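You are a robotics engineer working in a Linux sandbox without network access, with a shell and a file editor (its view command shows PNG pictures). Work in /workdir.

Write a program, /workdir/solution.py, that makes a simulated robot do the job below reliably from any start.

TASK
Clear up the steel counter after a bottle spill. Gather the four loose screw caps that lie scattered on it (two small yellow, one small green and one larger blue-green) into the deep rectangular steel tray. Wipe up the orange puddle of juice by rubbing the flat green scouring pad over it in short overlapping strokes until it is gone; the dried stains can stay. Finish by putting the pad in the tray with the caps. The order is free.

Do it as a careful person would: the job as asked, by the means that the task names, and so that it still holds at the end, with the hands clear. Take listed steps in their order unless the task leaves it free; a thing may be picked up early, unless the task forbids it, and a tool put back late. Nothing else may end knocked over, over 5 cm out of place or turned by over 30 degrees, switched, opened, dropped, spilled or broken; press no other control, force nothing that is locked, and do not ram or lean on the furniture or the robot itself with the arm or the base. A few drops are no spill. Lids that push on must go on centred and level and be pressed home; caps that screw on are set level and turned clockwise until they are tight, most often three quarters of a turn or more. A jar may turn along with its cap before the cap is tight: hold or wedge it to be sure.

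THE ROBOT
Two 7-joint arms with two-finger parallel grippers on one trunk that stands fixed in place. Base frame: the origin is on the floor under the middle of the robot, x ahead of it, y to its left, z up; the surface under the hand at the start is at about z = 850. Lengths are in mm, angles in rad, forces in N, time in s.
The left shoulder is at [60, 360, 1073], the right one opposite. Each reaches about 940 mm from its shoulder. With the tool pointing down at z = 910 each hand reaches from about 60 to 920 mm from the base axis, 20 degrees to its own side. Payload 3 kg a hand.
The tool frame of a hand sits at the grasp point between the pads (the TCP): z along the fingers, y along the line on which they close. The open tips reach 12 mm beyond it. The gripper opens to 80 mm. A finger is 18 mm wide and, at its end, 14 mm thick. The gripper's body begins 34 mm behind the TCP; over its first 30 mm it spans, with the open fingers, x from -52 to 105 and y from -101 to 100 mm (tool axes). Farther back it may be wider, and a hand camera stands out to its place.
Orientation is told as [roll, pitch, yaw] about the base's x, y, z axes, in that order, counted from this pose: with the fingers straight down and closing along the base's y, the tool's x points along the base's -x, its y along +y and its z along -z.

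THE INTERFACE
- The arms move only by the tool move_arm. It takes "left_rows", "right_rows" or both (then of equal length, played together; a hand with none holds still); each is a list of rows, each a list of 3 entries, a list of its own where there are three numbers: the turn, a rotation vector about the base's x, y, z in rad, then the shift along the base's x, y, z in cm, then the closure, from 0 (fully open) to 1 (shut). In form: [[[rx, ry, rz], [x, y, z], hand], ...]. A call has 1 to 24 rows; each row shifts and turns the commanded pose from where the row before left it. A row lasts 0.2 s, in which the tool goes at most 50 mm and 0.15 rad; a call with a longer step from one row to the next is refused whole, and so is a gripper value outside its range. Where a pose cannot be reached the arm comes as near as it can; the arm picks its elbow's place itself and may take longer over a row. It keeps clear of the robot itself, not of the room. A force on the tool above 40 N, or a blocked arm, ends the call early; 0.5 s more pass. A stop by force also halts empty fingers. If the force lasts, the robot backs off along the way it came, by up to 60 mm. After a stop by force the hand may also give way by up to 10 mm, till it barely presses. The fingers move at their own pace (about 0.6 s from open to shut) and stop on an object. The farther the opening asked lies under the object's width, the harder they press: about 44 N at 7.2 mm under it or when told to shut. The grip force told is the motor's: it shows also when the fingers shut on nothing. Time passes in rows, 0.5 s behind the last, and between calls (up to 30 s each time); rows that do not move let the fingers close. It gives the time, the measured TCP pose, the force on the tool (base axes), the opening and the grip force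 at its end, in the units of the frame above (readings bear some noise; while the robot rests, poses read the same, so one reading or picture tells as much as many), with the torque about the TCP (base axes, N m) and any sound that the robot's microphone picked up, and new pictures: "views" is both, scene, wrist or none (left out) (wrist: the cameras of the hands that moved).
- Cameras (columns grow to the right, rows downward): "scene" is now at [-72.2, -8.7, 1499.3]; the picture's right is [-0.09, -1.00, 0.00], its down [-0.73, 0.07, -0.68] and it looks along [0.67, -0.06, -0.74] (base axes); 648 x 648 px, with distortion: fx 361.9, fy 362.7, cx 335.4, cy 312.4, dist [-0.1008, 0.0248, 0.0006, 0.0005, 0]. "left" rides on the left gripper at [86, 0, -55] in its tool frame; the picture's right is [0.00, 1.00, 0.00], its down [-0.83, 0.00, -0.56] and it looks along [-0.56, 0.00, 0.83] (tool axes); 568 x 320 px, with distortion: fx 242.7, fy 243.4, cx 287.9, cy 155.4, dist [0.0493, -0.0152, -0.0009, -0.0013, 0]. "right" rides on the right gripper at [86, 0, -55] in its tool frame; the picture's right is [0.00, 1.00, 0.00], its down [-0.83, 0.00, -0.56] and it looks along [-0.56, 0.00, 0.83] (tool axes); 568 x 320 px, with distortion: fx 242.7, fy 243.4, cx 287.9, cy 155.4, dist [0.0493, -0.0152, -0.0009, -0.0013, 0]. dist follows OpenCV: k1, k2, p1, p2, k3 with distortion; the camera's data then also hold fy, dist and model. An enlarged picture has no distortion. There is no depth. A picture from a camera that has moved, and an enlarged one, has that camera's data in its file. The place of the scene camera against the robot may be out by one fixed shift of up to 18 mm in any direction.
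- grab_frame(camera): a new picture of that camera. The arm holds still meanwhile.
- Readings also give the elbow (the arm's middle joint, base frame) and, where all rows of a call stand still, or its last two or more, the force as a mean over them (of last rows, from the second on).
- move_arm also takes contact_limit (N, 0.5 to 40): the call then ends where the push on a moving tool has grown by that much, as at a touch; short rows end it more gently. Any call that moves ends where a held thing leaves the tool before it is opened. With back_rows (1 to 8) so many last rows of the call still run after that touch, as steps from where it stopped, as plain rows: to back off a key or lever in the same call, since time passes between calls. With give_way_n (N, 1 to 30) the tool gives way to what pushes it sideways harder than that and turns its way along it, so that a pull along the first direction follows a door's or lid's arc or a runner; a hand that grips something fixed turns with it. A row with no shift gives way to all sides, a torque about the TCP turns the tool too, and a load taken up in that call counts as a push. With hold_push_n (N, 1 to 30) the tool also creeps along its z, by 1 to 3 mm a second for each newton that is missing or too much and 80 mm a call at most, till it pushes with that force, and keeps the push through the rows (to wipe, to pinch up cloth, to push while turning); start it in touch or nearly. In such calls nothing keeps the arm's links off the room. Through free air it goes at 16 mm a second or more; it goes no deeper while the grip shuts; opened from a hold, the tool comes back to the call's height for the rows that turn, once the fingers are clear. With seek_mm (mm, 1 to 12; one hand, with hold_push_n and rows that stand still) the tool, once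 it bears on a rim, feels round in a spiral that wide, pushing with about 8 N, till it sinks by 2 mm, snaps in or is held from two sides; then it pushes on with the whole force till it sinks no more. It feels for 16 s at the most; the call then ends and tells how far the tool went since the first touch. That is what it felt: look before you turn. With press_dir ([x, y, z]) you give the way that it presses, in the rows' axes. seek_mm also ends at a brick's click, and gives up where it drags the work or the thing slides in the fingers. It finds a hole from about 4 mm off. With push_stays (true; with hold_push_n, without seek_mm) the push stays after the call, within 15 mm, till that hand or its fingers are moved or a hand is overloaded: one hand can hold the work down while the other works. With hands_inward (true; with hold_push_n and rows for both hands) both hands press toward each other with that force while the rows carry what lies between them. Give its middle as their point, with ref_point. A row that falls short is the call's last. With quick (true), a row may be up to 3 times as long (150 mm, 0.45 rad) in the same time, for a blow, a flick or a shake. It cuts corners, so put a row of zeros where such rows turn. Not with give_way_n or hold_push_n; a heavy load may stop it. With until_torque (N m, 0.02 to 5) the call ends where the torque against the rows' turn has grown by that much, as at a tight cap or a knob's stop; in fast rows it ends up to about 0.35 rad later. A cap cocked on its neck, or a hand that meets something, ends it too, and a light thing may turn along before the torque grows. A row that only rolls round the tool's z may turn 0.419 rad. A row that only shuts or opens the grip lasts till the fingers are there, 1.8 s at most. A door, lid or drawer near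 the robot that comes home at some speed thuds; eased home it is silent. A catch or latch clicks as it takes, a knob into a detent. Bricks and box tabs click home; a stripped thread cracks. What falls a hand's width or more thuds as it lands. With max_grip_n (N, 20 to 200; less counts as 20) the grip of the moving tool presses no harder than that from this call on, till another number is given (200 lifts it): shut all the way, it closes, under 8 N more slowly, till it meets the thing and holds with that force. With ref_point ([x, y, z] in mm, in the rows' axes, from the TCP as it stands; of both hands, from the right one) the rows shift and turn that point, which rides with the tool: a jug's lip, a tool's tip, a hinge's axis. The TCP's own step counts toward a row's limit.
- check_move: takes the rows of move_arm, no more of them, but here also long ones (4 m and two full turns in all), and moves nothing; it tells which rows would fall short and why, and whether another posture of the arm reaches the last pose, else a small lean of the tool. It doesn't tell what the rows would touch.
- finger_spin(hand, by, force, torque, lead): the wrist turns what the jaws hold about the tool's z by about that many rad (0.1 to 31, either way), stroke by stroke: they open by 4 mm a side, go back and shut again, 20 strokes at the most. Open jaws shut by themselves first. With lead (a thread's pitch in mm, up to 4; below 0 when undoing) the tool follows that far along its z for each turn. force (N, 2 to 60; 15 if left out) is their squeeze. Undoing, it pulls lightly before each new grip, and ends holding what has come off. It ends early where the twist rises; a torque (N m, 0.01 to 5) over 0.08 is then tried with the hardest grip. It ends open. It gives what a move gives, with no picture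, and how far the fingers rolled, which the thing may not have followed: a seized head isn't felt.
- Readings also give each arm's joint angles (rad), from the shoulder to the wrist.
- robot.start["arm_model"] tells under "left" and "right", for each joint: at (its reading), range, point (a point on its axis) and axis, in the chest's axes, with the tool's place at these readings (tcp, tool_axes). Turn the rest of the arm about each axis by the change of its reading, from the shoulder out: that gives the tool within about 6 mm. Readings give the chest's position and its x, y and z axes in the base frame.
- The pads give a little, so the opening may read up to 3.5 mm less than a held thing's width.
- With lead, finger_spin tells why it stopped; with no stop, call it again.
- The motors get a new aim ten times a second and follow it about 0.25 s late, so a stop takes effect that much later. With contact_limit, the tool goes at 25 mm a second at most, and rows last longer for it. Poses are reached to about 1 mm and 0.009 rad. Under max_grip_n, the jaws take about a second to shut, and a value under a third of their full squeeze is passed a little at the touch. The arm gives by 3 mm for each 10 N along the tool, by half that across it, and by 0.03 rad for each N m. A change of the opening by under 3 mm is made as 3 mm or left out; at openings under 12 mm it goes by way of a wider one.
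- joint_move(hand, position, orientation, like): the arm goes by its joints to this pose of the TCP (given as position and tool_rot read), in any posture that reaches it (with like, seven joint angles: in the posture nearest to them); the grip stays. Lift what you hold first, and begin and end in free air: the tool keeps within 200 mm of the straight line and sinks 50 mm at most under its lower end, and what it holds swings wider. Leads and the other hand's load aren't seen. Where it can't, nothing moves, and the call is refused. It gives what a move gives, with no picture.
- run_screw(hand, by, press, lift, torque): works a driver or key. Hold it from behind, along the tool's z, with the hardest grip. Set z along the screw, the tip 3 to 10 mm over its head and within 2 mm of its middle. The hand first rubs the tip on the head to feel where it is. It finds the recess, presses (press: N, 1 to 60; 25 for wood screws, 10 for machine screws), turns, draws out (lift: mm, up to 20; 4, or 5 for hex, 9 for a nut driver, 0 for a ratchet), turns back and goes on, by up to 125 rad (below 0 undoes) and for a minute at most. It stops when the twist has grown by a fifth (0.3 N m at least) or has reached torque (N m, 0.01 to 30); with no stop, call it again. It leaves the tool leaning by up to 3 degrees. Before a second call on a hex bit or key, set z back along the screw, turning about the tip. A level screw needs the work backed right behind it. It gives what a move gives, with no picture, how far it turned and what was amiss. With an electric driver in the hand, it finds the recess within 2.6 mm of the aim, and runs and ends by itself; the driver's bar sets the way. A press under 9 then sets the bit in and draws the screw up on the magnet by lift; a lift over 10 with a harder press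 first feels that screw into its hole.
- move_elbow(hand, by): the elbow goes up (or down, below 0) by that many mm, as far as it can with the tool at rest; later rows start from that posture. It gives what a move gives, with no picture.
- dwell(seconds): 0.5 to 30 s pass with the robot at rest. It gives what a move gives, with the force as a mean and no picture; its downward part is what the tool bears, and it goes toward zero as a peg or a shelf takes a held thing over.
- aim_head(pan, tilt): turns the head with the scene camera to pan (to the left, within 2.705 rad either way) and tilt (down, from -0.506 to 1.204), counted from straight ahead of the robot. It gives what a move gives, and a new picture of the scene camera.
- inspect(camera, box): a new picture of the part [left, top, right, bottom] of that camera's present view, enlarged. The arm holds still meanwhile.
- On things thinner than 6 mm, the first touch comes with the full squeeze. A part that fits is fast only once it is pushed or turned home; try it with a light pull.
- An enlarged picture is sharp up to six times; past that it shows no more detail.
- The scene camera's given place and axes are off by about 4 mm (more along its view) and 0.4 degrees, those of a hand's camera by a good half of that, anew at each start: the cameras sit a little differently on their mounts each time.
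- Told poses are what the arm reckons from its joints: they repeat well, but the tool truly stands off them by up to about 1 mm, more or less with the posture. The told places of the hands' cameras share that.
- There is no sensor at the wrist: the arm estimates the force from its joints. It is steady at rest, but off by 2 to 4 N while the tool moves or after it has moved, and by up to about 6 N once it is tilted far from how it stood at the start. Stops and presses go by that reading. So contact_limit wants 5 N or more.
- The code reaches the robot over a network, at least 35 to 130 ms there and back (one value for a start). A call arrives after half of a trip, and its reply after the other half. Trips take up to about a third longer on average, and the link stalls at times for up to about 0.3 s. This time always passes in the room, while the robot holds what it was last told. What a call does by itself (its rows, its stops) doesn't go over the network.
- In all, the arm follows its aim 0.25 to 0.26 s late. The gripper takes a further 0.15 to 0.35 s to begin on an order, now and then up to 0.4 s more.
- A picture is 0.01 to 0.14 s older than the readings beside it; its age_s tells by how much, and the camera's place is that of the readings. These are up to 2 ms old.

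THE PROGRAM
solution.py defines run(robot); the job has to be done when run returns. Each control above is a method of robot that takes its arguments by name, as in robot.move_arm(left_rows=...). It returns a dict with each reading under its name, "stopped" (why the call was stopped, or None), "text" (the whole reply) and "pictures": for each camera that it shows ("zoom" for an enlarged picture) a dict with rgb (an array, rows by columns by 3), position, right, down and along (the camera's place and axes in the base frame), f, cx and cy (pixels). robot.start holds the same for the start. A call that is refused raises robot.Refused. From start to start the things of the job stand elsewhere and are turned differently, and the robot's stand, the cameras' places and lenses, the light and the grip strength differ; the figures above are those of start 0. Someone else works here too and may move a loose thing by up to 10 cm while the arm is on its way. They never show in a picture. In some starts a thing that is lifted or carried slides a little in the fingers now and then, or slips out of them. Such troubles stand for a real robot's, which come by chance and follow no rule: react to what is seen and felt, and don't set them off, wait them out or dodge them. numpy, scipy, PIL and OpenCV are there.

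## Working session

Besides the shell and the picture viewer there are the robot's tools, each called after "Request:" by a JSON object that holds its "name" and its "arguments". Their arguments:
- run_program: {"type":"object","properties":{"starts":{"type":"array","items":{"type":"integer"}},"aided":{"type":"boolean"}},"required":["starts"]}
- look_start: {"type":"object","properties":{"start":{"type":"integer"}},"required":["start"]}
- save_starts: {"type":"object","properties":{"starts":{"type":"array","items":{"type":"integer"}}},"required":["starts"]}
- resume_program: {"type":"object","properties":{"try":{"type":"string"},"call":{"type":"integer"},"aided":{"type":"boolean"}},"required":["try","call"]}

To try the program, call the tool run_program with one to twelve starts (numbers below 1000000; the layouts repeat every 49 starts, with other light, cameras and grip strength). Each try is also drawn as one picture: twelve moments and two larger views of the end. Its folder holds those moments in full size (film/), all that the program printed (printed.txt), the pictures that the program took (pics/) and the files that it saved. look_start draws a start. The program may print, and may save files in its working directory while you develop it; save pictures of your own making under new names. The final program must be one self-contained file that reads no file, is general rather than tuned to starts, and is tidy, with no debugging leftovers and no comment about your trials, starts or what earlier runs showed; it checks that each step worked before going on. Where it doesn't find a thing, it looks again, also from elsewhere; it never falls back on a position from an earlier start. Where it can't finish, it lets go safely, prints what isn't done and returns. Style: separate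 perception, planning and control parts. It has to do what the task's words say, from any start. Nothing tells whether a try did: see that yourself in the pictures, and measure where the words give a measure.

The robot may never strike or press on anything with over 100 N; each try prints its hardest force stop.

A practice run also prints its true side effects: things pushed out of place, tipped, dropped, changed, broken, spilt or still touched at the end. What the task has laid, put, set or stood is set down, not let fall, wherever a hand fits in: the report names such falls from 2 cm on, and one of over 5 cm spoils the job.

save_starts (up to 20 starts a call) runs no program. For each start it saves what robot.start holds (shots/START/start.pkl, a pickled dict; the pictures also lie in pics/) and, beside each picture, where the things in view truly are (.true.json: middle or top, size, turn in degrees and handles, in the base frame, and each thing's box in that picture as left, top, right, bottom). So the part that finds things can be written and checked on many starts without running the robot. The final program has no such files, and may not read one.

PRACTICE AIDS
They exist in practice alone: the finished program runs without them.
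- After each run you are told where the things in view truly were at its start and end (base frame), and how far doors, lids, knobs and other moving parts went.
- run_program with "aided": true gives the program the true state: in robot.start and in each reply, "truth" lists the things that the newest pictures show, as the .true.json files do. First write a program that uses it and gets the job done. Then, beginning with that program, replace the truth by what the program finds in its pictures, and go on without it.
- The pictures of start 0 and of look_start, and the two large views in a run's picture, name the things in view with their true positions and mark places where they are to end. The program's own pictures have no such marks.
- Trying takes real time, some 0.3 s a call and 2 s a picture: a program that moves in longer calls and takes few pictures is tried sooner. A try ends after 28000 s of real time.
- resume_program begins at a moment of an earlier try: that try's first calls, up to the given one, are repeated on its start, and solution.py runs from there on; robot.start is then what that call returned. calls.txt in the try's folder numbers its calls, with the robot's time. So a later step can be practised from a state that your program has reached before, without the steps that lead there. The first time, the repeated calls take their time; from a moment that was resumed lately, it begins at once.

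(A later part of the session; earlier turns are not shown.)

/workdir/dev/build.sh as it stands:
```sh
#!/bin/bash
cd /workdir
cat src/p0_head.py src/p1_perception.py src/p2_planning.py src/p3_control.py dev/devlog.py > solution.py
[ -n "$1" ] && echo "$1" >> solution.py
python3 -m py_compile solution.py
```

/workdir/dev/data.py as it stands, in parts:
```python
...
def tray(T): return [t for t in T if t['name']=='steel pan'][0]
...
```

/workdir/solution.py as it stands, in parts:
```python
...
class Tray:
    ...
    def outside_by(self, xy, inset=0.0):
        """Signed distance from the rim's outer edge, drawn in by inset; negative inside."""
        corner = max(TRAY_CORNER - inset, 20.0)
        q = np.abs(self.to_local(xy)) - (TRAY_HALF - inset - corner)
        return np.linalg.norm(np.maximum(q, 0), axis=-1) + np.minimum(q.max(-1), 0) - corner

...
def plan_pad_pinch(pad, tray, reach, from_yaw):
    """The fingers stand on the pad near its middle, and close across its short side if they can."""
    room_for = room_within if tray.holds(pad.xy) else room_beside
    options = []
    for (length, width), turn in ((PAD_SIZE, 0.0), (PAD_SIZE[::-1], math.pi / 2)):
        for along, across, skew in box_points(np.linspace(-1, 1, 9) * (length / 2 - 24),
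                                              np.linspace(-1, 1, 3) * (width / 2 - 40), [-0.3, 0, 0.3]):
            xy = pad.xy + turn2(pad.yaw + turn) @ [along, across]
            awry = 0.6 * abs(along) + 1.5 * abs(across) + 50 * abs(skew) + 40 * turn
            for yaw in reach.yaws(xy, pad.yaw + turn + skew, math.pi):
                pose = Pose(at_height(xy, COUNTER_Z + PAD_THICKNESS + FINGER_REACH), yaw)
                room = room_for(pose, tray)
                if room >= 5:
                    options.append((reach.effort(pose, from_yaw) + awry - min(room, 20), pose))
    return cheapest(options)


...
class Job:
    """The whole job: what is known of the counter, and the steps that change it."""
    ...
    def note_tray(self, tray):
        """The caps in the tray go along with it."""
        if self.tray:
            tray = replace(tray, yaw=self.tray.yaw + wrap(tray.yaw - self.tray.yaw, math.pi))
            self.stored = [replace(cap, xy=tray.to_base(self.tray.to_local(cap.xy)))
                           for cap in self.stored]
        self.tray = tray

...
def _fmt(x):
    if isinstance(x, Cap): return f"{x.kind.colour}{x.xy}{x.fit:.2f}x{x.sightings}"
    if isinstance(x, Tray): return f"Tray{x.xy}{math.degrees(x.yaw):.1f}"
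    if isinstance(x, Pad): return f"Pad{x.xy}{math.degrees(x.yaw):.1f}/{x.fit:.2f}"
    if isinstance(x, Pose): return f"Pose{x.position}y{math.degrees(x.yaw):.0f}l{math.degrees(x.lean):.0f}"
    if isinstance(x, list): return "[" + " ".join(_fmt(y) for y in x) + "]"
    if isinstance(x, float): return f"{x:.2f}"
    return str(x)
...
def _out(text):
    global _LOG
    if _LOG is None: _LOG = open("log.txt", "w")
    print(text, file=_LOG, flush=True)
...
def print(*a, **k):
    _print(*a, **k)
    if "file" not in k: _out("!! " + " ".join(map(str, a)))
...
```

Request:
{"name": "run_program", "arguments": {"starts": [1006,1028,1030,1033,492,545], "aided": true}}

```text
start 1006: the program ran to its end; ended at 133 s after 44 calls; force stops 0; side effects: none; picture: runs/015_start1006/film.png
truly, at the start (base frame, mm): lid middle [368.0, 80.0, 855.0], turned -90.0 degrees; steel pan middle [519.0, -101.0, 900.0], turned -175.0 degrees; lid middle [398.0, -400.0, 855.0], turned -90.0 degrees; lid middle [498.0, -410.0, 861.0], turned -90.0 degrees; lid middle [468.0, 90.0, 855.0], turned -90.0 degrees; scouring pad middle [650.0, 170.0, 855.0]; teaspoon middle [778.0, 300.0, 857.0], turned -80.0 degrees; clear tub lid middle [928.0, 290.0, 956.0], turned -87.0 degrees; kitchen scale tare button middle [822.0, 15.0, 869.0], slid to -0.0 (shut 0.0, open 2.0); clear tub middle [928.0, 290.0, 900.0], turned -87.0 degrees; kitchen scale middle [908.0, 70.0, 859.0], turned -90.0 degrees; dinner plate middle [950.0, 140.0, 1462.0], turned -113.0 degrees; dinner plate middle [950.0, 140.0, 1469.0], turned -69.0 degrees; dinner plate middle [950.0, 140.0, 1475.0], turned -88.0 degrees; dinner plate middle [950.0, 140.0, 1481.0], turned -115.0 degrees
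truly, at the end (base frame, mm): lid middle [368.0, 80.0, 855.0], turned -90.0 degrees; steel pan middle [519.0, -101.0, 900.0], turned -175.0 degrees; lid middle [398.0, -400.0, 855.0], turned -90.0 degrees; lid middle [498.0, -410.0, 861.0], turned -90.0 degrees; lid middle [468.0, 90.0, 855.0], turned -90.0 degrees; scouring pad middle [500.0, -113.0, 859.0]; nail brush middle [608.0, -550.0, 867.0], turned -102.0 degrees
truly, parts that move: kitchen scale tare button slides from 0 (shut) to 2 (open) mm: -0 at the start, -0 to -0 on the way, -0 at the end; fridge thermostat dial turns from -60 (shut) to 60 (open) degrees: 0 at the start, 0 to 0 on the way, 0 at the end; fridge power switch turns from -9 (shut) to 9 (open) degrees: 9 at the start, 9 to 9 on the way, 9 at the end; first fridge door turns from 0 (shut) to 105 (open) degrees: 0 at the start, 0 to 0 on the way, 0 at the end
Looking again: the left hand did not arrive (injected slip).
['a yellow cap is not in the tray', 'a green cap is not in the tray', 'a teal cap is not in the tray']

start 1028: the program ran to its end; ended at 77 s after 26 calls; force stops 0; side effects: none; picture: runs/015_start1028/film.png
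truly, at the start (base frame, mm): lid middle [370.0, 180.0, 855.0], turned -90.0 degrees; steel pan middle [522.0, -42.0, 900.0], turned 177.0 degrees; lid middle [400.0, -300.0, 855.0], turned -90.0 degrees; lid middle [500.0, -310.0, 861.0], turned -90.0 degrees; lid middle [470.0, 190.0, 855.0], turned -90.0 degrees; scouring pad middle [650.0, 270.0, 855.0]; mug middle [890.0, -230.0, 1497.0], turned -140.0 degrees; hand scoop middle [830.0, -70.0, 871.0], turned -85.0 degrees; side plate middle [950.0, -30.0, 1460.0], turned -113.0 degrees; side plate middle [950.0, -30.0, 1466.0], turned -69.0 degrees; side plate middle [950.0, -30.0, 1472.0], turned -88.0 degrees; side plate middle [950.0, -30.0, 1479.0], turned -115.0 degrees; teaspoon middle [780.0, 400.0, 857.0], turned -80.0 degrees
truly, at the end (base frame, mm): lid middle [370.0, 180.0, 855.0], turned -90.0 degrees; steel pan middle [522.0, -42.0, 900.0], turned 177.0 degrees; lid middle [400.0, -300.0, 855.0], turned -90.0 degrees; lid middle [500.0, -310.0, 861.0], turned -90.0 degrees; lid middle [470.0, 190.0, 855.0], turned -90.0 degrees; scouring pad middle [535.0, -56.0, 859.0]; nail brush middle [610.0, -450.0, 867.0], turned -102.0 degrees
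truly, parts that move: kitchen scale tare button slides from 0 (shut) to 2 (open) mm: -0 at the start, -0 to -0 on the way, -0 at the end; fridge thermostat dial turns from -60 (shut) to 60 (open) degrees: 0 at the start, 0 to 0 on the way, 0 at the end; fridge power switch turns from -9 (shut) to 9 (open) degrees: 9 at the start, 9 to 9 on the way, 9 at the end; first fridge door turns from 0 (shut) to 105 (open) degrees: 0 at the start, 0 to 0 on the way, 0 at the end
['a yellow cap is not in the tray', 'a green cap is not in the tray', 'a teal cap is not in the tray']

start 1030: the program ran to its end; ended at 173 s after 66 calls; force stops 0; side effects: none; picture: runs/015_start1030/film.png
truly, at the start (base frame, mm): lid middle [431.0, 80.0, 855.0], turned -90.0 degrees; steel pan middle [536.0, -89.0, 900.0], turned 0.0 degrees; lid middle [461.0, -400.0, 855.0], turned -90.0 degrees; lid middle [561.0, -410.0, 861.0], turned -90.0 degrees; lid middle [531.0, 90.0, 855.0], turned -90.0 degrees; scouring pad middle [700.0, 170.0, 855.0]
truly, at the end (base frame, mm): lid middle [431.0, 80.0, 855.0], turned -90.0 degrees; steel pan middle [536.0, -89.0, 900.0], turned 0.0 degrees; lid middle [461.0, -400.0, 855.0], turned -90.0 degrees; lid middle [561.0, -410.0, 861.0], turned -90.0 degrees; lid middle [531.0, 90.0, 855.0], turned -90.0 degrees; scouring pad middle [526.0, -100.0, 859.0]; nail brush middle [671.0, -550.0, 867.0], turned -102.0 degrees
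truly, parts that move: kitchen scale tare button slides from 0 (shut) to 2 (open) mm: -0 at the start, -0 to -0 on the way, -0 at the end; fridge thermostat dial turns from -60 (shut) to 60 (open) degrees: 0 at the start, 0 to 0 on the way, 0 at the end; fridge power switch turns from -9 (shut) to 9 (open) degrees: 9 at the start, 9 to 9 on the way, 9 at the end; first fridge door turns from 0 (shut) to 105 (open) degrees: 0 at the start, 0 to 0 on the way, 0 at the end
Looking again: the left hand did not arrive (injected slip).
Looking again: the left hand did not arrive (injected slip).
['a yellow cap is not in the tray', 'a green cap is not in the tray', 'a teal cap is not in the tray']

start 1033: the program ran to its end; ended at 190 s after 70 calls; force stops 0; side effects: none; picture: runs/015_start1033/film.png
truly, at the start (base frame, mm): lid middle [334.0, 130.0, 855.0], turned -90.0 degrees; steel pan middle [497.0, -62.0, 900.0], turned 169.0 degrees; lid middle [364.0, -350.0, 855.0], turned -90.0 degrees; lid middle [464.0, -360.0, 861.0], turned -90.0 degrees; lid middle [434.0, 140.0, 855.0], turned -90.0 degrees; scouring pad middle [600.0, 220.0, 855.0]; mug middle [840.0, -280.0, 1497.0], turned -140.0 degrees; hand scoop middle [794.0, -120.0, 871.0], turned -85.0 degrees; sanitiser bottle trigger middle [937.0, -383.0, 1075.0], turned to -0.0 degrees (shut 0.0, open 20.0); lid middle [924.0, -180.0, 956.0], turned -90.0 degrees; used mug middle [824.0, -320.0, 897.0], turned 110.0 degrees; side plate middle [900.0, -80.0, 1460.0], turned -113.0 degrees; side plate middle [900.0, -80.0, 1466.0], turned -69.0 degrees; side plate middle [900.0, -80.0, 1472.0], turned -88.0 degrees; side plate middle [900.0, -80.0, 1479.0], turned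 -115.0 degrees; mug middle [840.0, -410.0, 1497.0], turned -157.0 degrees
truly, at the end (base frame, mm): lid middle [334.0, 130.0, 855.0], turned -90.0 degrees; steel pan middle [497.0, -62.0, 900.0], turned 169.0 degrees; lid middle [364.0, -350.0, 855.0], turned -90.0 degrees; lid middle [464.0, -360.0, 861.0], turned -90.0 degrees; lid middle [434.0, 140.0, 855.0], turned -90.0 degrees; scouring pad middle [510.0, -78.0, 859.0]; nail brush middle [574.0, -500.0, 867.0], turned -102.0 degrees
truly, parts that move: sanitiser bottle trigger turns from 0 (shut) to 20 (open) degrees: -0 at the start, -0 to -0 on the way, -0 at the end; kitchen scale tare button slides from 0 (shut) to 2 (open) mm: -0 at the start, -0 to -0 on the way, -0 at the end; fridge thermostat dial turns from -60 (shut) to 60 (open) degrees: 0 at the start, 0 to 0 on the way, 0 at the end; fridge power switch turns from -9 (shut) to 9 (open) degrees: 9 at the start, 9 to 9 on the way, 9 at the end; first fridge door turns from 0 (shut) to 105 (open) degrees: 0 at the start, 0 to 0 on the way, 0 at the end
Looking again: the left hand did not arrive (injected slip).
Looking again: the left hand did not arrive (injected slip).
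['a yellow cap is not in the tray', 'a green cap is not in the tray', 'a teal cap is not in the tray']

start 492: the program ran to its end; ended at 145 s after 52 calls; force stops 0; side effects: none; picture: runs/015_start492/film.png
truly, at the start (base frame, mm): lid middle [498.0, 80.0, 855.0], turned -90.0 degrees; steel pan middle [650.0, -155.0, 900.0], turned -2.0 degrees; lid middle [528.0, -400.0, 855.0], turned -90.0 degrees; lid middle [628.0, -410.0, 861.0], turned -90.0 degrees; lid middle [598.0, 90.0, 855.0], turned -90.0 degrees; scouring pad middle [700.0, 170.0, 855.0]; mug middle [940.0, -330.0, 1497.0], turned -140.0 degrees
truly, at the end (base frame, mm): lid middle [498.0, 80.0, 855.0], turned -90.0 degrees; steel pan middle [650.0, -155.0, 900.0], turned -2.0 degrees; lid middle [528.0, -400.0, 855.0], turned -90.0 degrees; lid middle [628.0, -410.0, 861.0], turned -90.0 degrees; lid middle [598.0, 90.0, 855.0], turned -90.0 degrees; scouring pad middle [629.0, -174.0, 859.0]; nail brush middle [738.0, -550.0, 867.0], turned -102.0 degrees
truly, parts that move: kitchen scale tare button slides from 0 (shut) to 2 (open) mm: -0 at the start, -0 to -0 on the way, -0 at the end; fridge thermostat dial turns from -60 (shut) to 60 (open) degrees: 0 at the start, 0 to 0 on the way, 0 at the end; fridge power switch turns from -9 (shut) to 9 (open) degrees: 9 at the start, 9 to 9 on the way, 9 at the end; first fridge door turns from 0 (shut) to 105 (open) degrees: 0 at the start, 0 to 0 on the way, 0 at the end
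Looking again: the left hand did not arrive (injected slip).
['a yellow cap is not in the tray', 'a green cap is not in the tray', 'a teal cap is not in the tray']

start 545: the program ran to its end; ended at 199 s after 75 calls; force stops 0; side effects: none; picture: runs/015_start545/film.png
truly, at the start (base frame, mm): lid middle [455.0, 80.0, 855.0], turned -90.0 degrees; steel pan middle [599.0, -173.0, 900.0], turned -7.0 degrees; lid middle [485.0, -400.0, 855.0], turned -90.0 degrees; lid middle [585.0, -410.0, 861.0], turned -90.0 degrees; lid middle [555.0, 90.0, 855.0], turned -90.0 degrees; scouring pad middle [700.0, 170.0, 855.0]; teaspoon middle [865.0, 300.0, 857.0], turned -80.0 degrees; nail brush middle [695.0, -550.0, 867.0], turned -102.0 degrees; tumbler middle [820.0, 500.0, 896.0], turned -90.0 degrees
truly, at the end (base frame, mm): lid middle [455.0, 80.0, 855.0], turned -90.0 degrees; steel pan middle [599.0, -173.0, 900.0], turned -7.0 degrees; lid middle [485.0, -400.0, 855.0], turned -90.0 degrees; lid middle [585.0, -410.0, 861.0], turned -90.0 degrees; lid middle [555.0, 90.0, 855.0], turned -90.0 degrees; scouring pad middle [577.0, -180.0, 859.0]; nail brush middle [695.0, -550.0, 867.0], turned -102.0 degrees
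truly, parts that move: kitchen scale tare button slides from 0 (shut) to 2 (open) mm: -0 at the start, -0 to -0 on the way, -0 at the end; fridge thermostat dial turns from -60 (shut) to 60 (open) degrees: 0 at the start, 0 to 0 on the way, 0 at the end; fridge power switch turns from -9 (shut) to 9 (open) degrees: 9 at the start, 9 to 9 on the way, 9 at the end; first fridge door turns from 0 (shut) to 105 (open) degrees: 0 at the start, 0 to 0 on the way, 0 at the end
Looking again: the left hand did not arrive (injected slip).
Looking again: the left hand did not arrive (injected slip).
['a yellow cap is not in the tray', 'a green cap is not in the tray', 'a teal cap is not in the tray']
```

```bash
cd /workdir; for s in 1006 1030 1033 492 545; do echo == $s; grep -E "DROP|juice left|pad hover|pad placed|!!|survey" runs/015_start$s/log.txt | sed -E 's/stored.*(Pad\[)/\1/' | cut -c1-150; done
```

```text
== 1006
  # survey Tray[ 520.1 -101.2]4.7 Pad[656.  170.1]97.1/0.87 [504.4 221.7] [1.6 3.7 0. ]
  # pad hover Pad[651.3 167.9]98.0/0.92 Pose[651.3 167.9 871. ]y-82l0
  # juice left 0 True
DROP at Pose[ 640.4  145.1 1009.6]y-82l-0 outside 0
!! Looking again: the left hand did not arrive (injected slip).
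  # survey Tray[521.7 -99.3]3.9 Pad[658.3 173.7]98.3/0.87 [504.4 221.7] [3.2 5.5 0. ]
  # pad hover Pad[653.7 169.3]98.3/0.91 Pose[653.7 169.3 871. ]y-82l0
  # pad placed Pad[ 500.4 -116. ]94.2/0.90
  # survey Tray[ 521.4 -100.5]3.2 Pad[ 501.3 -111.8]93.8/0.93 [504.4 221.7] [3.2 4.6 0. ]
  # juice left 0 True
!! ['a yellow cap is not in the tray', 'a green cap is not in the tray', 'a teal cap is not in the tray']
== 1030
  # survey Tray[533.6 -85.4]-0.0 Pad[699.3 175.5]98.0/0.86 [546.8 226.3] [-17.5   5.7   0. ]
  # pad hover Pad[698.6 168.9]97.9/0.95 Pose[698.6 168.9 871. ]y-82l0
DROP at Pose[651.  180.4 901.5]y-82l0 outside 0
!! Looking again: the left hand did not arrive (injected slip).
  # survey Tray[536.8 -86.7]0.1 Pad[650.1 182.9]97.9/0.90 [547.  223.8] [-14.6   4.5   0. ]
  # pad hover Pad[647.7 176.8]98.1/0.95 Pose[647.7 176.8 871. ]y-82l0
DROP at Pose[629.4 208.6 902.2]y-82l-0 outside 0
!! Looking again: the left hand did not arrive (injected slip).
  # survey Tray[536.6 -85.9]0.5 Pad[651.8 185.1]99.6/0.88 [547.  223.8] [-14.7   4.9   0. ]
  # pad hover Pad[650.3 179.5]99.5/0.97 Pose[650.3 179.5 871. ]y-80l0
  # juice left 0 True
  # pad placed Pad[ 523.9 -101.9]89.8/0.92
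  # survey Tray[538.2 -85.4]0.0 Pad[525.5 -96.6]89.8/0.90 [547.  223.8] [-12.4   5.7   0. ]
  # juice left 0 True
!! ['a yellow cap is not in the tray', 'a green cap is not in the tray', 'a teal cap is not in the tray']
== 1033
  # survey Tray[498.9 -63.9]169.4 Pad[603.7 223.4]97.4/0.89 [451.5 274. ] [-0.6 -1.5  0. ]
  # pad hover Pad[599.5 216.8]98.0/0.94 Pose[599.5 216.8 871. ]y-82l0
DROP at Pose[553.9 227.4 900.3]y-82l-0 outside 0
!! Looking again: the left hand did not arrive (injected slip).
  # survey Tray[499.4 -64. ]169.2 Pad[604.6 223.1]97.2/0.87 [452.  273.9] [ 0.1 -1.6  0. ]
  # pad hover Pad[600.  216.3]97.4/0.94 Pose[600.  216.3 871. ]y-83l0
DROP at Pose[541.2 270.7 902.4]y-83l0 outside 0
!! Looking again: the left hand did not arrive (injected slip).
  # survey Tray[499.2 -63.5]169.4 Pad[602.2 225.5]98.0/0.87 [452.  273.9] [-0.2 -1.3  0. ]
  # pad hover Pad[598.5 219.1]97.8/0.95 Pose[598.5 219.1 871. ]y-82l0
  # juice left 0 True
  # pad placed Pad[508.3 -83. ]78.2/0.90
  # survey Tray[499.  -63.3]169.5 Pad[511.7 -80.5]77.9/0.91 [452.  273.9] [-0.3 -1.1  0. ]
  # juice left 0 True
!! ['a yellow cap is not in the tray', 'a green cap is not in the tray', 'a teal cap is not in the tray']
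== 492
  # survey Tray[ 650.4 -154.8]178.1 Pad[695.3 171.2]98.0/0.90 [550.6 222.8] [-14.8   2.    0. ]
  # pad hover Pad[698.7 170.5]98.4/0.93 Pose[698.7 170.5 871. ]y-82l0
DROP at Pose[638.4 220.2 901.5]y-82l0 outside 0
!! Looking again: the left hand did not arrive (injected slip).
DROP at Pose[638.4 220.7 988.8]y-82l0 outside 0
  # survey Tray[ 649.1 -155. ]178.6 Pad[647.1 221.5]98.0/0.96 [550.6 222.8] [-15.9   1.9   0. ]
  # pad hover Pad[649.1 222.1]97.8/0.95 Pose[649.1 222.1 871. ]y-82l0
  # juice left 0 True
  # pad placed Pad[ 627.4 -178.6]88.7/0.92
  # survey Tray[ 650.8 -154.3]178.1 Pad[ 628.5 -172.9]88.3/0.93 [550.6 222.8] [-13.9   2.6   0. ]
  # juice left 0 True
!! ['a yellow cap is not in the tray', 'a green cap is not in the tray', 'a teal cap is not in the tray']
== 545
  # survey Tray[ 599.2 -177. ]173.6 Pad[703.5 169.5]97.9/0.86 [550.7 218.9] [-9.9  6.1  0. ]
  # pad hover Pad[702.3 170.4]98.3/0.92 Pose[702.3 170.4 871. ]y-82l0
DROP at Pose[638.7 215.8 902.2]y-82l-0 outside 0
!! Looking again: the left hand did not arrive (injected slip).
  # survey Tray[ 598.9 -174.4]174.6 Pad[705.7 172. ]97.9/0.86 [550.7 218.9] [-10.2   8.8   0. ]
  # pad hover Pad[705.6 170.2]97.8/0.91 Pose[705.6 170.2 871. ]y-82l0
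DROP at Pose[639.7 216.3 901.8]y-82l-0 outside 0
!! Looking again: the left hand did not arrive (injected slip).
  # survey Tray[ 599.6 -174.1]174.0 Pad[636.3 224. ]100.3/0.94 [550.7 218.9] [-9.7  9.   0. ]
  # pad hover Pad[637.9 222.9]100.4/0.94 Pose[637.9 222.9 871. ]y-80l0
  # juice left 0 True
  # pad placed Pad[ 578. -182.]84.7/0.89
  # survey Tray[ 599.5 -174.2]173.8 Pad[ 577.2 -182. ]84.8/0.93 [550.7 218.9] [-9.5  8.6  0. ]
  # juice left 0 True
!! ['a yellow cap is not in the tray', 'a green cap is not in the tray', 'a teal cap is not in the tray']
```

View /workdir/runs/015_start545/film.png

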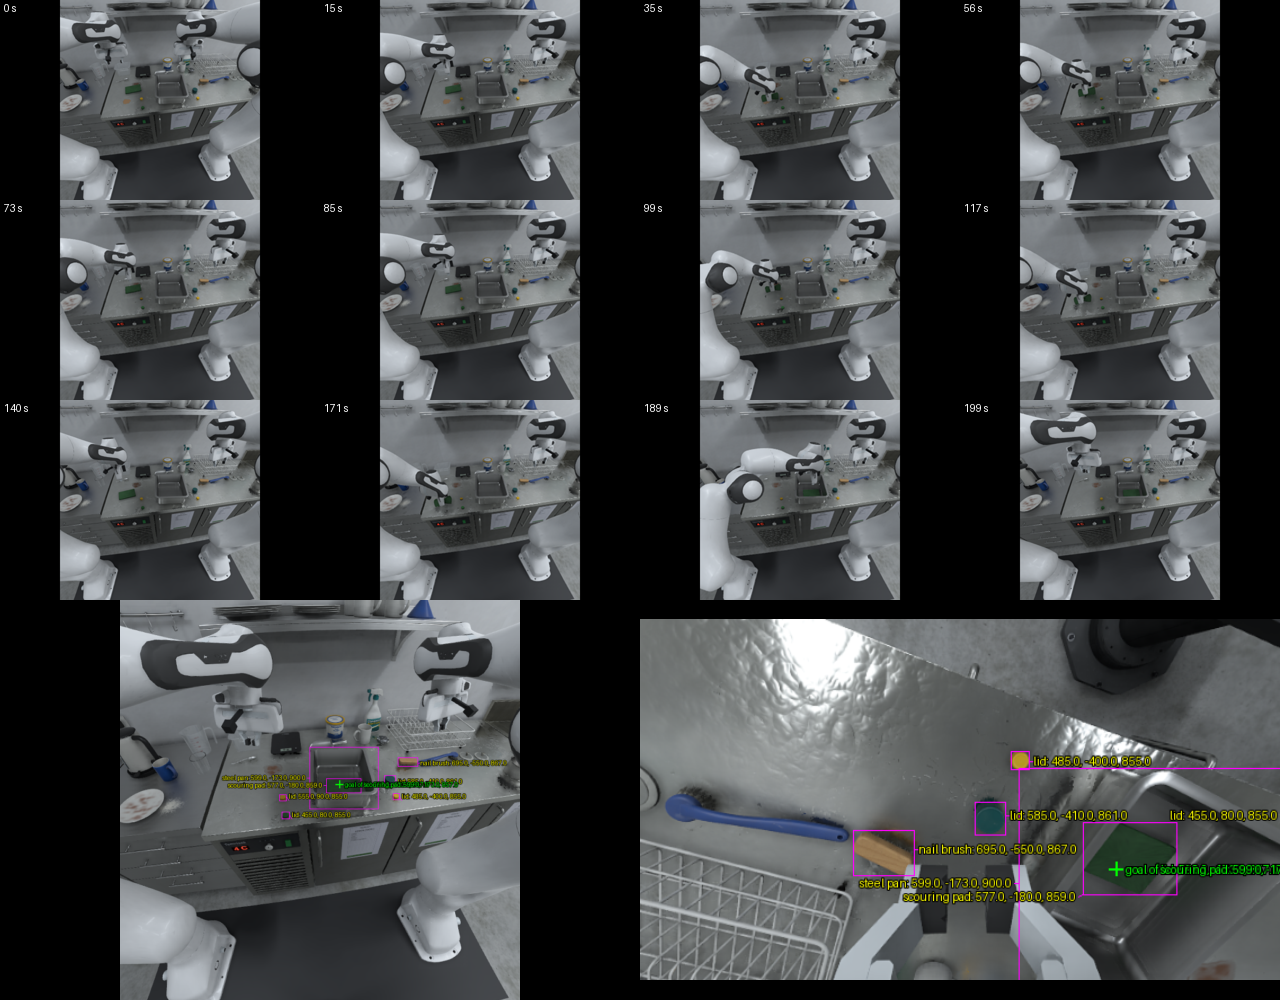

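```bash
cd /workdir; cat > dev/exp_move.py <<'E'


def dev_moved():
    rng = np.random.default_rng()
    def jolt(r=100):
        a = rng.uniform(0, 6.28); return rng.uniform(0.5, 1) * r * np.array([math.cos(a), math.sin(a)])
    pick_cap, pick_pad, lay = Job.pick_cap, Job.pick_pad, Job.lay_in_tray
    state = {"cap": 2, "pad": 1, "tray": 1}
    def pc(self, cap):
        if state["cap"] and rng.random() < 0.7:
            for _ in range(50):
                xy = cap.xy + jolt()
                if self.tray.outside_by(xy) > 40: break
            state["cap"] -= 1; _out(f"JOLT cap {cap.xy} -> {xy}"); cap = replace(cap, xy=xy)
        return pick_cap(self, cap)
    def pp(self):
        if state["pad"]:
            for _ in range(50):
                xy = self.pad.xy + jolt()
                if self.tray.outside_by(xy) > 100: break
            state["pad"] -= 1; _out(f"JOLT pad {self.pad.xy} -> {xy}"); self.pad = replace(self.pad, xy=xy)
        return pick_pad(self)
    def ly(self, arm, plan, z):
        if state["tray"] and rng.random() < 0.5:
            state["tray"] -= 1; t = Tray(self.tray.xy + jolt(), self.tray.yaw + rng.uniform(-.2, .2))
            _out(f"JOLT tray {_fmt(self.tray)} -> {_fmt(t)}"); self.note_tray(t)
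        return lay(self, arm, plan, z)
    Job.pick_cap, Job.pick_pad, Job.lay_in_tray = pc, pp, ly
dev_moved()
E
dev/build.sh; sed -i 's/+ 40 \* turn/- 40 * turn/' solution.py; cat dev/exp_move.py >> solution.py; python3 -m py_compile solution.py; grep -c -- "- 40 \* turn" solution.py; python3 -c "print([s%49 for s in (1042,2021,3061,4979,597,9825)])"
```

```text
1
[13, 12, 23, 30, 9, 25]
```

Request:
{"name": "run_program", "arguments": {"starts": [1042,2021,3061,4979,597,9825], "aided": true}}

```text
start 1042: the program ran to its end; ended at 330 s after 126 calls; force stops 0; side effects: scouring pad is still touched; picture: runs/016_start1042/film.png
truly, at the start (base frame, mm): lid middle [432.0, 80.0, 855.0], turned -90.0 degrees; steel pan middle [643.0, -143.0, 900.0], turned 0.0 degrees; lid middle [462.0, -400.0, 855.0], turned -90.0 degrees; lid middle [562.0, -410.0, 861.0], turned -90.0 degrees; lid middle [532.0, 90.0, 855.0], turned -90.0 degrees; scouring pad middle [700.0, 170.0, 855.0]
truly, at the end (base frame, mm): lid middle [615.0, -193.0, 859.0], turned -89.0 degrees; steel pan middle [643.0, -143.0, 900.0], turned 0.0 degrees; lid middle [667.0, -135.0, 859.0], turned -90.0 degrees; lid middle [622.0, -81.0, 865.0], turned -88.0 degrees; lid middle [617.0, -163.0, 859.0], turned -50.0 degrees; scouring pad middle [601.0, 187.0, 1184.0]; nail brush middle [672.0, -550.0, 867.0], turned -102.0 degrees; teaspoon middle [842.0, 300.0, 857.0], turned -80.0 degrees; dish brush middle [682.0, -740.0, 870.0], turned -86.0 degrees; used mug middle [922.0, -370.0, 897.0], turned 110.0 degrees
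truly, parts that move: kitchen scale tare button slides from 0 (shut) to 2 (open) mm: -0 at the start, -0 to -0 on the way, -0 at the end; fridge power switch turns from -9 (shut) to 9 (open) degrees: 9 at the start, 9 to 9 on the way, 9 at the end; fridge thermostat dial turns from -60 (shut) to 60 (open) degrees: 0 at the start, 0 to 0 on the way, 0 at the end; first fridge door turns from 0 (shut) to 105 (open) degrees: 0 at the start, 0 to 0 on the way, 0 at the end; sanitiser bottle trigger turns from 0 (shut) to 20 (open) degrees: -0 at the start, -0 to -0 on the way, -0 at the end
Looking again: the pad does not lie in the tray.
Looking again: the pad is not in sight.
Looking again: neither hand can take the thing where it lies.
Looking again: neither hand can take the thing where it lies.
Looking again: neither hand can take the thing where it lies.
Looking again: neither hand can take the thing where it lies.
Looking again: neither hand can take the thing where it lies.
Looking again: neither hand can take the thing where it lies.
Looking again: neither hand can take the thing where it lies.
Looking again: neither hand can take the thing where it lies.
Looking again: neither hand can take the thing where it lies.
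Looking again: neither hand can take the thing where it lies.
Looking again: neither hand can take the thing where it lies.
Looking again: neither hand can take the thing where it lies.
Looking again: neither hand can take the thing where it lies.
Looking again: neither hand can take the thing where it lies.
Not done: the pad is not in the tray.

start 2021: the program ran to its end; ended at 192 s after 72 calls; force stops 0; side effects: none; picture: runs/016_start2021/film.png
truly, at the start (base frame, mm): lid middle [315.0, 30.0, 855.0], turned -90.0 degrees; steel pan middle [456.0, -244.0, 900.0], turned 1.0 degrees; lid middle [345.0, -450.0, 855.0], turned -90.0 degrees; lid middle [445.0, -460.0, 861.0], turned -90.0 degrees; lid middle [415.0, 40.0, 855.0], turned -90.0 degrees; scouring pad middle [600.0, 120.0, 855.0]; clear tub lid middle [875.0, 240.0, 956.0], turned -87.0 degrees; teaspoon middle [725.0, 250.0, 857.0], turned -80.0 degrees; kitchen scale tare button middle [769.0, -35.0, 869.0], slid to -0.0 (shut 0.0, open 2.0); clear tub middle [875.0, 240.0, 900.0], turned -87.0 degrees; kitchen scale middle [855.0, 20.0, 859.0], turned -90.0 degrees; tumbler middle [720.0, 450.0, 896.0], turned -90.0 degrees
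truly, at the end (base frame, mm): lid middle [424.0, -304.0, 859.0], turned -79.0 degrees; steel pan middle [456.0, -244.0, 900.0], turned 1.0 degrees; lid middle [506.0, -182.0, 865.0], turned -53.0 degrees; lid middle [531.0, -265.0, 859.0], turned -90.0 degrees; scouring pad middle [422.0, -254.0, 865.0]; nail brush middle [555.0, -600.0, 867.0], turned -102.0 degrees
truly, parts that move: kitchen scale tare button slides from 0 (shut) to 2 (open) mm: -0 at the start, -0 to -0 on the way, -0 at the end; fridge power switch turns from -9 (shut) to 9 (open) degrees: 9 at the start, 9 to 9 on the way, 9 at the end; fridge thermostat dial turns from -60 (shut) to 60 (open) degrees: 0 at the start, 0 to 0 on the way, 0 at the end; first fridge door turns from 0 (shut) to 105 (open) degrees: 0 at the start, 0 to 0 on the way, 0 at the end
The caps and the pad are in the tray, and the puddle is wiped up.

start 3061: the program ran to its end; ended at 199 s after 71 calls; force stops 0; side effects: none; picture: runs/016_start3061/film.png
truly, at the start (base frame, mm): lid middle [366.0, 30.0, 855.0], turned -90.0 degrees; steel pan middle [541.0, -203.0, 900.0], turned -78.0 degrees; lid middle [396.0, -450.0, 855.0], turned -90.0 degrees; lid middle [496.0, -460.0, 861.0], turned -90.0 degrees; lid middle [466.0, 40.0, 855.0], turned -90.0 degrees; scouring pad middle [650.0, 120.0, 855.0]; nail brush middle [606.0, -600.0, 867.0], turned -102.0 degrees
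truly, at the end (base frame, mm): lid middle [509.0, -115.0, 859.0], turned 172.0 degrees; steel pan middle [541.0, -203.0, 900.0], turned -78.0 degrees; lid middle [515.0, -285.0, 859.0], turned 49.0 degrees; lid middle [601.0, -249.0, 865.0], turned -123.0 degrees; lid middle [533.0, -102.0, 865.0], turned -74.0 degrees; scouring pad middle [534.0, -221.0, 868.0]; nail brush middle [606.0, -600.0, 867.0], turned -102.0 degrees
truly, parts that move: kitchen scale tare button slides from 0 (shut) to 2 (open) mm: -0 at the start, -0 to -0 on the way, -0 at the end; fridge power switch turns from -9 (shut) to 9 (open) degrees: 9 at the start, 9 to 9 on the way, 9 at the end; fridge thermostat dial turns from -60 (shut) to 60 (open) degrees: 0 at the start, 0 to 0 on the way, 0 at the end; first fridge door turns from 0 (shut) to 105 (open) degrees: 0 at the start, 0 to 0 on the way, 0 at the end
The caps and the pad are in the tray, and the puddle is wiped up.

start 4979: the program ran to its end; ended at 203 s after 75 calls; force stops 0; side effects: none; picture: runs/016_start4979/film.png
truly, at the start (base frame, mm): lid middle [313.0, 30.0, 855.0], turned -90.0 degrees; steel pan middle [470.0, -212.0, 900.0], turned -175.0 degrees; lid middle [343.0, -450.0, 855.0], turned -90.0 degrees; lid middle [443.0, -460.0, 861.0], turned -90.0 degrees; lid middle [413.0, 40.0, 855.0], turned -90.0 degrees; scouring pad middle [600.0, 120.0, 855.0]; sanitiser bottle trigger middle [917.0, -483.0, 1075.0], turned to -0.0 degrees (shut 0.0, open 20.0); used mug middle [804.0, -420.0, 897.0], turned 110.0 degrees; nail brush middle [553.0, -600.0, 867.0], turned -102.0 degrees
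truly, at the end (base frame, mm): steel pan middle [470.0, -212.0, 900.0], turned -175.0 degrees; lid middle [441.0, -166.0, 859.0], turned -79.0 degrees; lid middle [564.0, -194.0, 865.0], turned -163.0 degrees; lid middle [538.0, -224.0, 859.0], turned -80.0 degrees; scouring pad middle [437.0, -224.0, 865.0]; nail brush middle [553.0, -600.0, 867.0], turned -102.0 degrees
truly, parts that move: sanitiser bottle trigger turns from 0 (shut) to 20 (open) degrees: -0 at the start, -0 to -0 on the way, -0 at the end; kitchen scale tare button slides from 0 (shut) to 2 (open) mm: -0 at the start, -0 to -0 on the way, -0 at the end; first fridge door turns from 0 (shut) to 105 (open) degrees: 0 at the start, 0 to 0 on the way, 0 at the end; fridge power switch turns from -9 (shut) to 9 (open) degrees: 9 at the start, 9 to 9 on the way, 9 at the end; fridge thermostat dial turns from -60 (shut) to 60 (open) degrees: 0 at the start, 0 to 0 on the way, 0 at the end
Looking again: the teal cap is not where it was seen.
The caps and the pad are in the tray, and the puddle is wiped up.

start 597: the program ran to its end; ended at 195 s after 70 calls; force stops 0; side effects: none; picture: runs/016_start597/film.png
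truly, at the start (base frame, mm): lid middle [375.0, 130.0, 855.0], turned -90.0 degrees; steel pan middle [518.0, -92.0, 900.0], turned -95.0 degrees; lid middle [405.0, -350.0, 855.0], turned -90.0 degrees; lid middle [505.0, -360.0, 861.0], turned -90.0 degrees; lid middle [475.0, 140.0, 855.0], turned -90.0 degrees; scouring pad middle [650.0, 220.0, 855.0]; mug middle [890.0, -280.0, 1497.0], turned -140.0 degrees; sanitiser bottle trigger middle [979.0, -384.0, 1075.0], turned to -0.0 degrees (shut 0.0, open 20.0); used mug middle [865.0, -320.0, 897.0], turned 110.0 degrees; mug middle [890.0, -410.0, 1497.0], turned -157.0 degrees; side plate middle [950.0, -80.0, 1460.0], turned -113.0 degrees; lid middle [965.0, -180.0, 956.0], turned -90.0 degrees; side plate middle [950.0, -80.0, 1466.0], turned -69.0 degrees; hand scoop middle [835.0, -120.0, 871.0], turned -85.0 degrees; side plate middle [950.0, -80.0, 1472.0], turned -88.0 degrees; side plate middle [950.0, -80.0, 1479.0], turned -115.0 degrees
truly, at the end (base frame, mm): steel pan middle [518.0, -92.0, 900.0], turned -95.0 degrees; lid middle [560.0, -136.0, 859.0], turned -138.0 degrees; lid middle [465.0, -180.0, 865.0], turned 5.0 degrees; lid middle [509.0, -162.0, 859.0], turned -90.0 degrees; scouring pad middle [499.0, -43.0, 863.0]; nail brush middle [615.0, -500.0, 867.0], turned -102.0 degrees
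truly, parts that move: sanitiser bottle trigger turns from 0 (shut) to 20 (open) degrees: -0 at the start, -0 to -0 on the way, -0 at the end; kitchen scale tare button slides from 0 (shut) to 2 (open) mm: -0 at the start, -0 to -0 on the way, -0 at the end; fridge power switch turns from -9 (shut) to 9 (open) degrees: 9 at the start, 9 to 9 on the way, 9 at the end; fridge thermostat dial turns from -60 (shut) to 60 (open) degrees: 0 at the start, 0 to 0 on the way, 0 at the end; first fridge door turns from 0 (shut) to 105 (open) degrees: 0 at the start, 0 to 0 on the way, 0 at the end
The caps and the pad are in the tray, and the puddle is wiped up.

start 9825: the program ran to its end; ended at 188 s after 70 calls; force stops 0; side effects: none; picture: runs/016_start9825/film.png
truly, at the start (base frame, mm): lid middle [317.0, 80.0, 855.0], turned -90.0 degrees; steel pan middle [430.0, -215.0, 900.0], turned -173.0 degrees; lid middle [347.0, -400.0, 855.0], turned -90.0 degrees; lid middle [447.0, -410.0, 861.0], turned -90.0 degrees; lid middle [417.0, 90.0, 855.0], turned -90.0 degrees; scouring pad middle [600.0, 170.0, 855.0]; dinner plate middle [900.0, 140.0, 1462.0], turned -113.0 degrees; dinner plate middle [900.0, 140.0, 1469.0], turned -69.0 degrees; dinner plate middle [900.0, 140.0, 1475.0], turned -88.0 degrees; dinner plate middle [900.0, 140.0, 1481.0], turned -115.0 degrees; mug middle [840.0, -330.0, 1497.0], turned -140.0 degrees; sanitiser bottle trigger middle [921.0, -433.0, 1075.0], turned to -0.0 degrees (shut 0.0, open 20.0); mug middle [840.0, -460.0, 1497.0], turned -157.0 degrees; clear tub lid middle [877.0, 290.0, 956.0], turned -87.0 degrees; used mug middle [808.0, -370.0, 897.0], turned 110.0 degrees; nail brush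 middle [557.0, -550.0, 867.0], turned -102.0 degrees
truly, at the end (base frame, mm): steel pan middle [430.0, -215.0, 900.0], turned -173.0 degrees; lid middle [493.0, -198.0, 859.0], turned -105.0 degrees; lid middle [399.0, -168.0, 865.0], turned -98.0 degrees; lid middle [497.0, -225.0, 859.0], turned -125.0 degrees; scouring pad middle [409.0, -227.0, 870.0]; nail brush middle [557.0, -550.0, 867.0], turned -102.0 degrees
truly, parts that move: sanitiser bottle trigger turns from 0 (shut) to 20 (open) degrees: -0 at the start, -0 to -0 on the way, -0 at the end; fridge power switch turns from -9 (shut) to 9 (open) degrees: 9 at the start, 9 to 9 on the way, 9 at the end; kitchen scale tare button slides from 0 (shut) to 2 (open) mm: -0 at the start, -0 to -0 on the way, -0 at the end; fridge thermostat dial turns from -60 (shut) to 60 (open) degrees: 0 at the start, 0 to 0 on the way, 0 at the end; first fridge door turns from 0 (shut) to 105 (open) degrees: 0 at the start, 0 to 0 on the way, 0 at the end
The caps and the pad are in the tray, and the puddle is wiped up.
```

```bash
cd /workdir; grep -n -E "JOLT|TRAY MOVED|!!" runs/016_start*/log.txt | grep -v "neither" | cut -c10-150; n=$(grep -n "pad placed" runs/016_start1042/log.txt | head -1 | cut -d: -f1); sed -n "$((n-32)),$((n+8))p" runs/016_start1042/log.txt | cut -c1-210; ls runs/016_start1042/pics | grep png | sed -n 45,80p | tr '\n' ' '
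```

```text
start1042/log.txt:31:JOLT cap [ 461.5 -395.7] -> [ 387.5 -407.4]
start1042/log.txt:56:JOLT cap [429.6  76.4] -> [512.5  77.7]
start1042/log.txt:92:JOLT tray Tray[ 641.2 -141.8]-0.3 -> Tray[ 645.2 -214.4]6.7
start1042/log.txt:98:  # TRAY MOVED Tray[ 641.2 -144.2]-0.5
start1042/log.txt:109:JOLT pad [699.7 171.1] -> [735.8 225.3]
start1042/log.txt:146:!! Looking again: the pad does not lie in the tray.
start1042/log.txt:156:!! Looking again: the pad is not in sight.
start1042/log.txt:351:!! Not done: the pad is not in the tray.
start2021/log.txt:11:JOLT cap [ 447.1 -463.3] -> [ 368.4 -512.1]
start2021/log.txt:56:JOLT cap [318.4  27. ] -> [290.8  78. ]
start2021/log.txt:72:JOLT tray Tray[ 459. -245.]0.7 -> Tray[ 462.1 -147.6]-0.1
start2021/log.txt:78:  # TRAY MOVED Tray[ 458.3 -245.5]1.3
start2021/log.txt:110:JOLT pad [605.9 121.5] -> [657.8  65.7]
start2021/log.txt:159:!! The caps and the pad are in the tray, and the puddle is wiped up.
start3061/log.txt:11:JOLT cap [ 497.8 -458.7] -> [ 436.5 -451.3]
start3061/log.txt:36:JOLT cap [ 396.3 -446.9] -> [ 471.4 -425.1]
start3061/log.txt:51:JOLT tray Tray[ 540.5 -202.9]103.2 -> Tray[ 490.1 -140.7]94.1
start3061/log.txt:57:  # TRAY MOVED Tray[ 542.4 -200.5]103.1
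start3061/log.txt:109:JOLT pad [651.  126.7] -> [656.8  76.9]
start3061/log.txt:158:!! The caps and the pad are in the tray, and the puddle is wiped up.
start4979/log.txt:11:JOLT cap [ 445.3 -456.6] -> [ 498.1 -471.7]
start4979/log.txt:15:!! Looking again: the teal cap is not where it was seen.
start4979/log.txt:25:JOLT cap [ 344.6 -445.5] -> [ 402.8 -474. ]
start4979/log.txt:40:JOLT tray Tray[ 468.5 -210.3]3.9 -> Tray[ 464.7 -281.4]-1.8
start4979/log.txt:46:  # TRAY MOVED Tray[ 470.5 -208.6]5.8
start4979/log.txt:119:JOLT pad [599.8 124.2] -> [538.2 104.3]
start4979/log.txt:169:!! The caps and the pad are in the tray, and the puddle is wiped up.
start597/log.txt:11:JOLT cap [ 504.2 -357.5] -> [ 486.2 -308.5]
start597/log.txt:32:JOLT cap [ 405.1 -345.6] -> [ 314.6 -329. ]
start597/log.txt:98:JOLT pad [648.9 225.7] -> [715.9 286.2]
start597/log.txt:124:JOLT tray Tray[516.5 -92.3]84.5 -> Tray[535.3 -12. ]93.7
start597/log.txt:130:  # TRAY MOVED Tray[516.1 -92.9]84.8
start597/log.txt:154:!! The caps and the pad are in the tray, and the puddle is wiped up.
start9825/log.txt:11:JOLT cap [ 443.7 -410.2] -> [ 394.2 -461.1]
start9825/log.txt:36:JOLT cap [ 347.8 -396.4] -> [ 423.8 -451.8]
start9825/log.txt:51:JOLT tray Tray[ 430.2 -212.5]6.3 -> Tray[ 412.3 -161.8]2.9
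start9825/log.txt:56:  # TRAY MOVED Tray[ 429.7 -211.8]7.8
start9825/log.txt:108:JOLT pad [603.5 177.5] -> [551. 149.]
start9825/log.txt:157:!! The caps and the pad are in the tray, and the puddle is wiped up.
  # tray fit Tray[ 640.3 -141.9]0.6 1.16 1.00
  # pad hover Pad[700.8 167.5]96.6/0.87 Pose[700.8 167.5 871. ]y-173l0
[166] t=136.2 l Pose[ 700.8  167.7 1049.5]y-173l0 F=[-1.  -0.6  0.7] w=71.8 g=0.0  
      T lid[616, -192, 859] steel[643, -143, 900]y0 lid[667, -135, 859] lid[621, -100, 865] lid[615, -157, 859] scour[700, 170, 855]
  # tray fit Tray[ 640.8 -142.2]0.7 1.20 1.00
  # pad hover Pad[700.4 167.9]98.1/0.85 Pose[700.4 167.9 871. ]y-172l0
[167] t=137.8 l Pose[700.8 168.5 995.2]y-172l0 F=[-1.3 -1.2  0.5] w=71.8 g=0.2  
[171] t=142.2 l Pose[701.1 168.7 901.8]y-172l-0 F=[-1.4 -3.4  1.7] w=71.8 g=0.1 cont8.0 
      T lid[616, -192, 859] steel[643, -143, 900]y0 lid[667, -135, 859] lid[621, -100, 865] lid[615, -157, 859] scour[700, 170, 855]
  # pad near True
[177] t=144.8 l Pose[700.9 167.6 870.2]y-172l-0 F=[-2.1 -1.   3.1] w=71.8 g=0.1 cont8.0 
[189] t=146.4 l Pose[701.1 167.5 867.6]y-172l-0 F=[ 0.3 -0.6  9.7] w=71.8 g=0.0 hold11.0,max_200.0 
[243] t=150.6 l Pose[701.8 166.7 867.3]y-172l-0 F=[-4.4  1.7 10.1] w=3.1 g=42.8 hold11.0 
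[266] t=152.0 l Pose[698.8 168.4 899.6]y-172l0 F=[-2.2  0.8 -1.4] w=3.1 g=43.1  
[317] t=154.9 l Pose[521.5 180.7 902.3]y-172l-0 F=[ 0.1 -0.8 -2.1] w=3.1 g=42.1  
[362] t=157.8 l Pose[523.5 181.7 873.6]y-172l-0 F=[-2.4 -2.   2. ] w=3.1 g=42.9 cont8.0 stopped in row 11 (left hand): the force on the tool changed by as much as was asked; the commanded pose now lies on the r
[378] t=159.0 l Pose[523.1 181.2 869.9]y-172l-0 F=[-2.2 -0.5  3.6] w=3.1 g=43.2 hold9.0 
[456] t=164.3 l Pose[546.4 231.2 868.1]y-172l-0 F=[-0.7 -7.1  7.1] w=3.1 g=43.0 hold9.0 
[533] t=169.7 l Pose[579.3 216.  867.8]y-171l-0 F=[-0.1  4.3  8.4] w=3.1 g=42.9 hold9.0 
[548] t=170.7 l Pose[585.7 192.4 867.7]y-171l-0 F=[-1.6  1.9 11.7] w=3.1 g=43.1 hold9.0 
[568] t=172.2 l Pose[583.6 188.4 902. ]y-172l-0 F=[-1.8 -1.8  0.1] w=3.1 g=42.6  
[595] t=173.9 l Pose[698.  179.1 901.6]y-172l0 F=[-2.1  0.1 -1. ] w=3.1 g=43.1  
      T lid[616, -192, 859] steel[643, -143, 900]y0 lid[667, -135, 859] lid[621, -100, 865] lid[615, -157, 859] scour[697, 180, 883]
  # juice left 0 True
  # rest Pose[ 596.2 -143.8  868. ]y-180l0 11.70 647.65
[657] t=178.1 l Pose[ 596.2 -142.6 1010.9]y-180l0 F=[ 1.6 -1.3  0.8] w=3.1 g=42.8  
      T lid[616, -192, 859] steel[643, -143, 900]y0 lid[667, -135, 859] lid[621, -100, 865] lid[615, -157, 859] scour[596, -142, 991]
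  # tray fit Tray[ 640.9 -142.7]0.5 1.61 0.64
[746] t=184.7 l Pose[ 597.2 -145.   888.9]y-181l-0 F=[-0.4 -1.3  5.1] w=3.1 g=42.3 cont8.0 stopped in row 20 (left hand): the force on the tool changed by as much as was asked; the commanded pose now lies on th
[779] t=187.7 l Pose[ 597.6 -145.8  888.1]y-181l-0 F=[ 0.2 -3.3  2.3] w=72.2 g=0.5  
[791] t=189.2 l Pose[ 593.7 -143.  1008.1]y-181l0 F=[-0.5 -1.2  0.4] w=72.2 g=0.1  
      T lid[615, -193, 859] steel[643, -143, 900]y0 lid[667, -135, 859] lid[622, -81, 865] lid[617, -163, 859] scour[594, -150, 1013]
  # pad placed Pad[510.1  -3.7]1.5/0.34
!! Looking again: the pad does not lie in the tray.
[832] t=194.4 l Pose[ 532.1  165.2 1180. ]y-20l-14 F=[-1.4 -3.2  0.1] w=12.9 g=1.2  
      T lid[615, -193, 859] steel[643, -143, 900]y0 lid[667, -135, 859] lid[622, -81, 865] lid[617, -163, 859] scour[533, 165, 1184]
[832] t=194.4 r Pose[ 530.9 -454.3 1180.4]y20l-14 F=[-1.   1.3  0.1] w=14.0 g=0.0  
      T lid[615, -193, 859] steel[643, -143, 900]y0 lid[667, -135, 859] lid[622, -81, 865] lid[617, -163, 859] scour[533, 165, 1184]
  # tray fit Tray[ 641.4 -141.9]0.6 1.17 1.00
[855] t=197.4 r Pose[ 641.7 -142.1 1111. ]y90l-17 F=[-1.2  2.6 -0.7] w=80.0 g=0.0  
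      T lid[615, -193, 859] steel[643, -143, 900]y0 lid[667, -135, 859] lid[622, -81, 865] lid[617, -163, 859] scour[533, 164, 1184]
077_zoom.png 078_left.png 078_scene.png 082_left.png 083_left.png 083_right.png 083_scene.png 084_right.png 085_left.png 085_right.png 085_scene.png 087_right.png 088_left.png 088_right.png 088_scene.png 090_right.png 091_left.png 091_right.png 091_scene.png 093_right.png 094_left.png 094_right.png 094_scene.png 096_right.png 097_left.png 097_right.png 097_scene.png 099_right.png 100_left.png 100_right.png 100_scene.png 102_right.png 103_left.png 103_right.png 103_scene.png 105_right.png 
```

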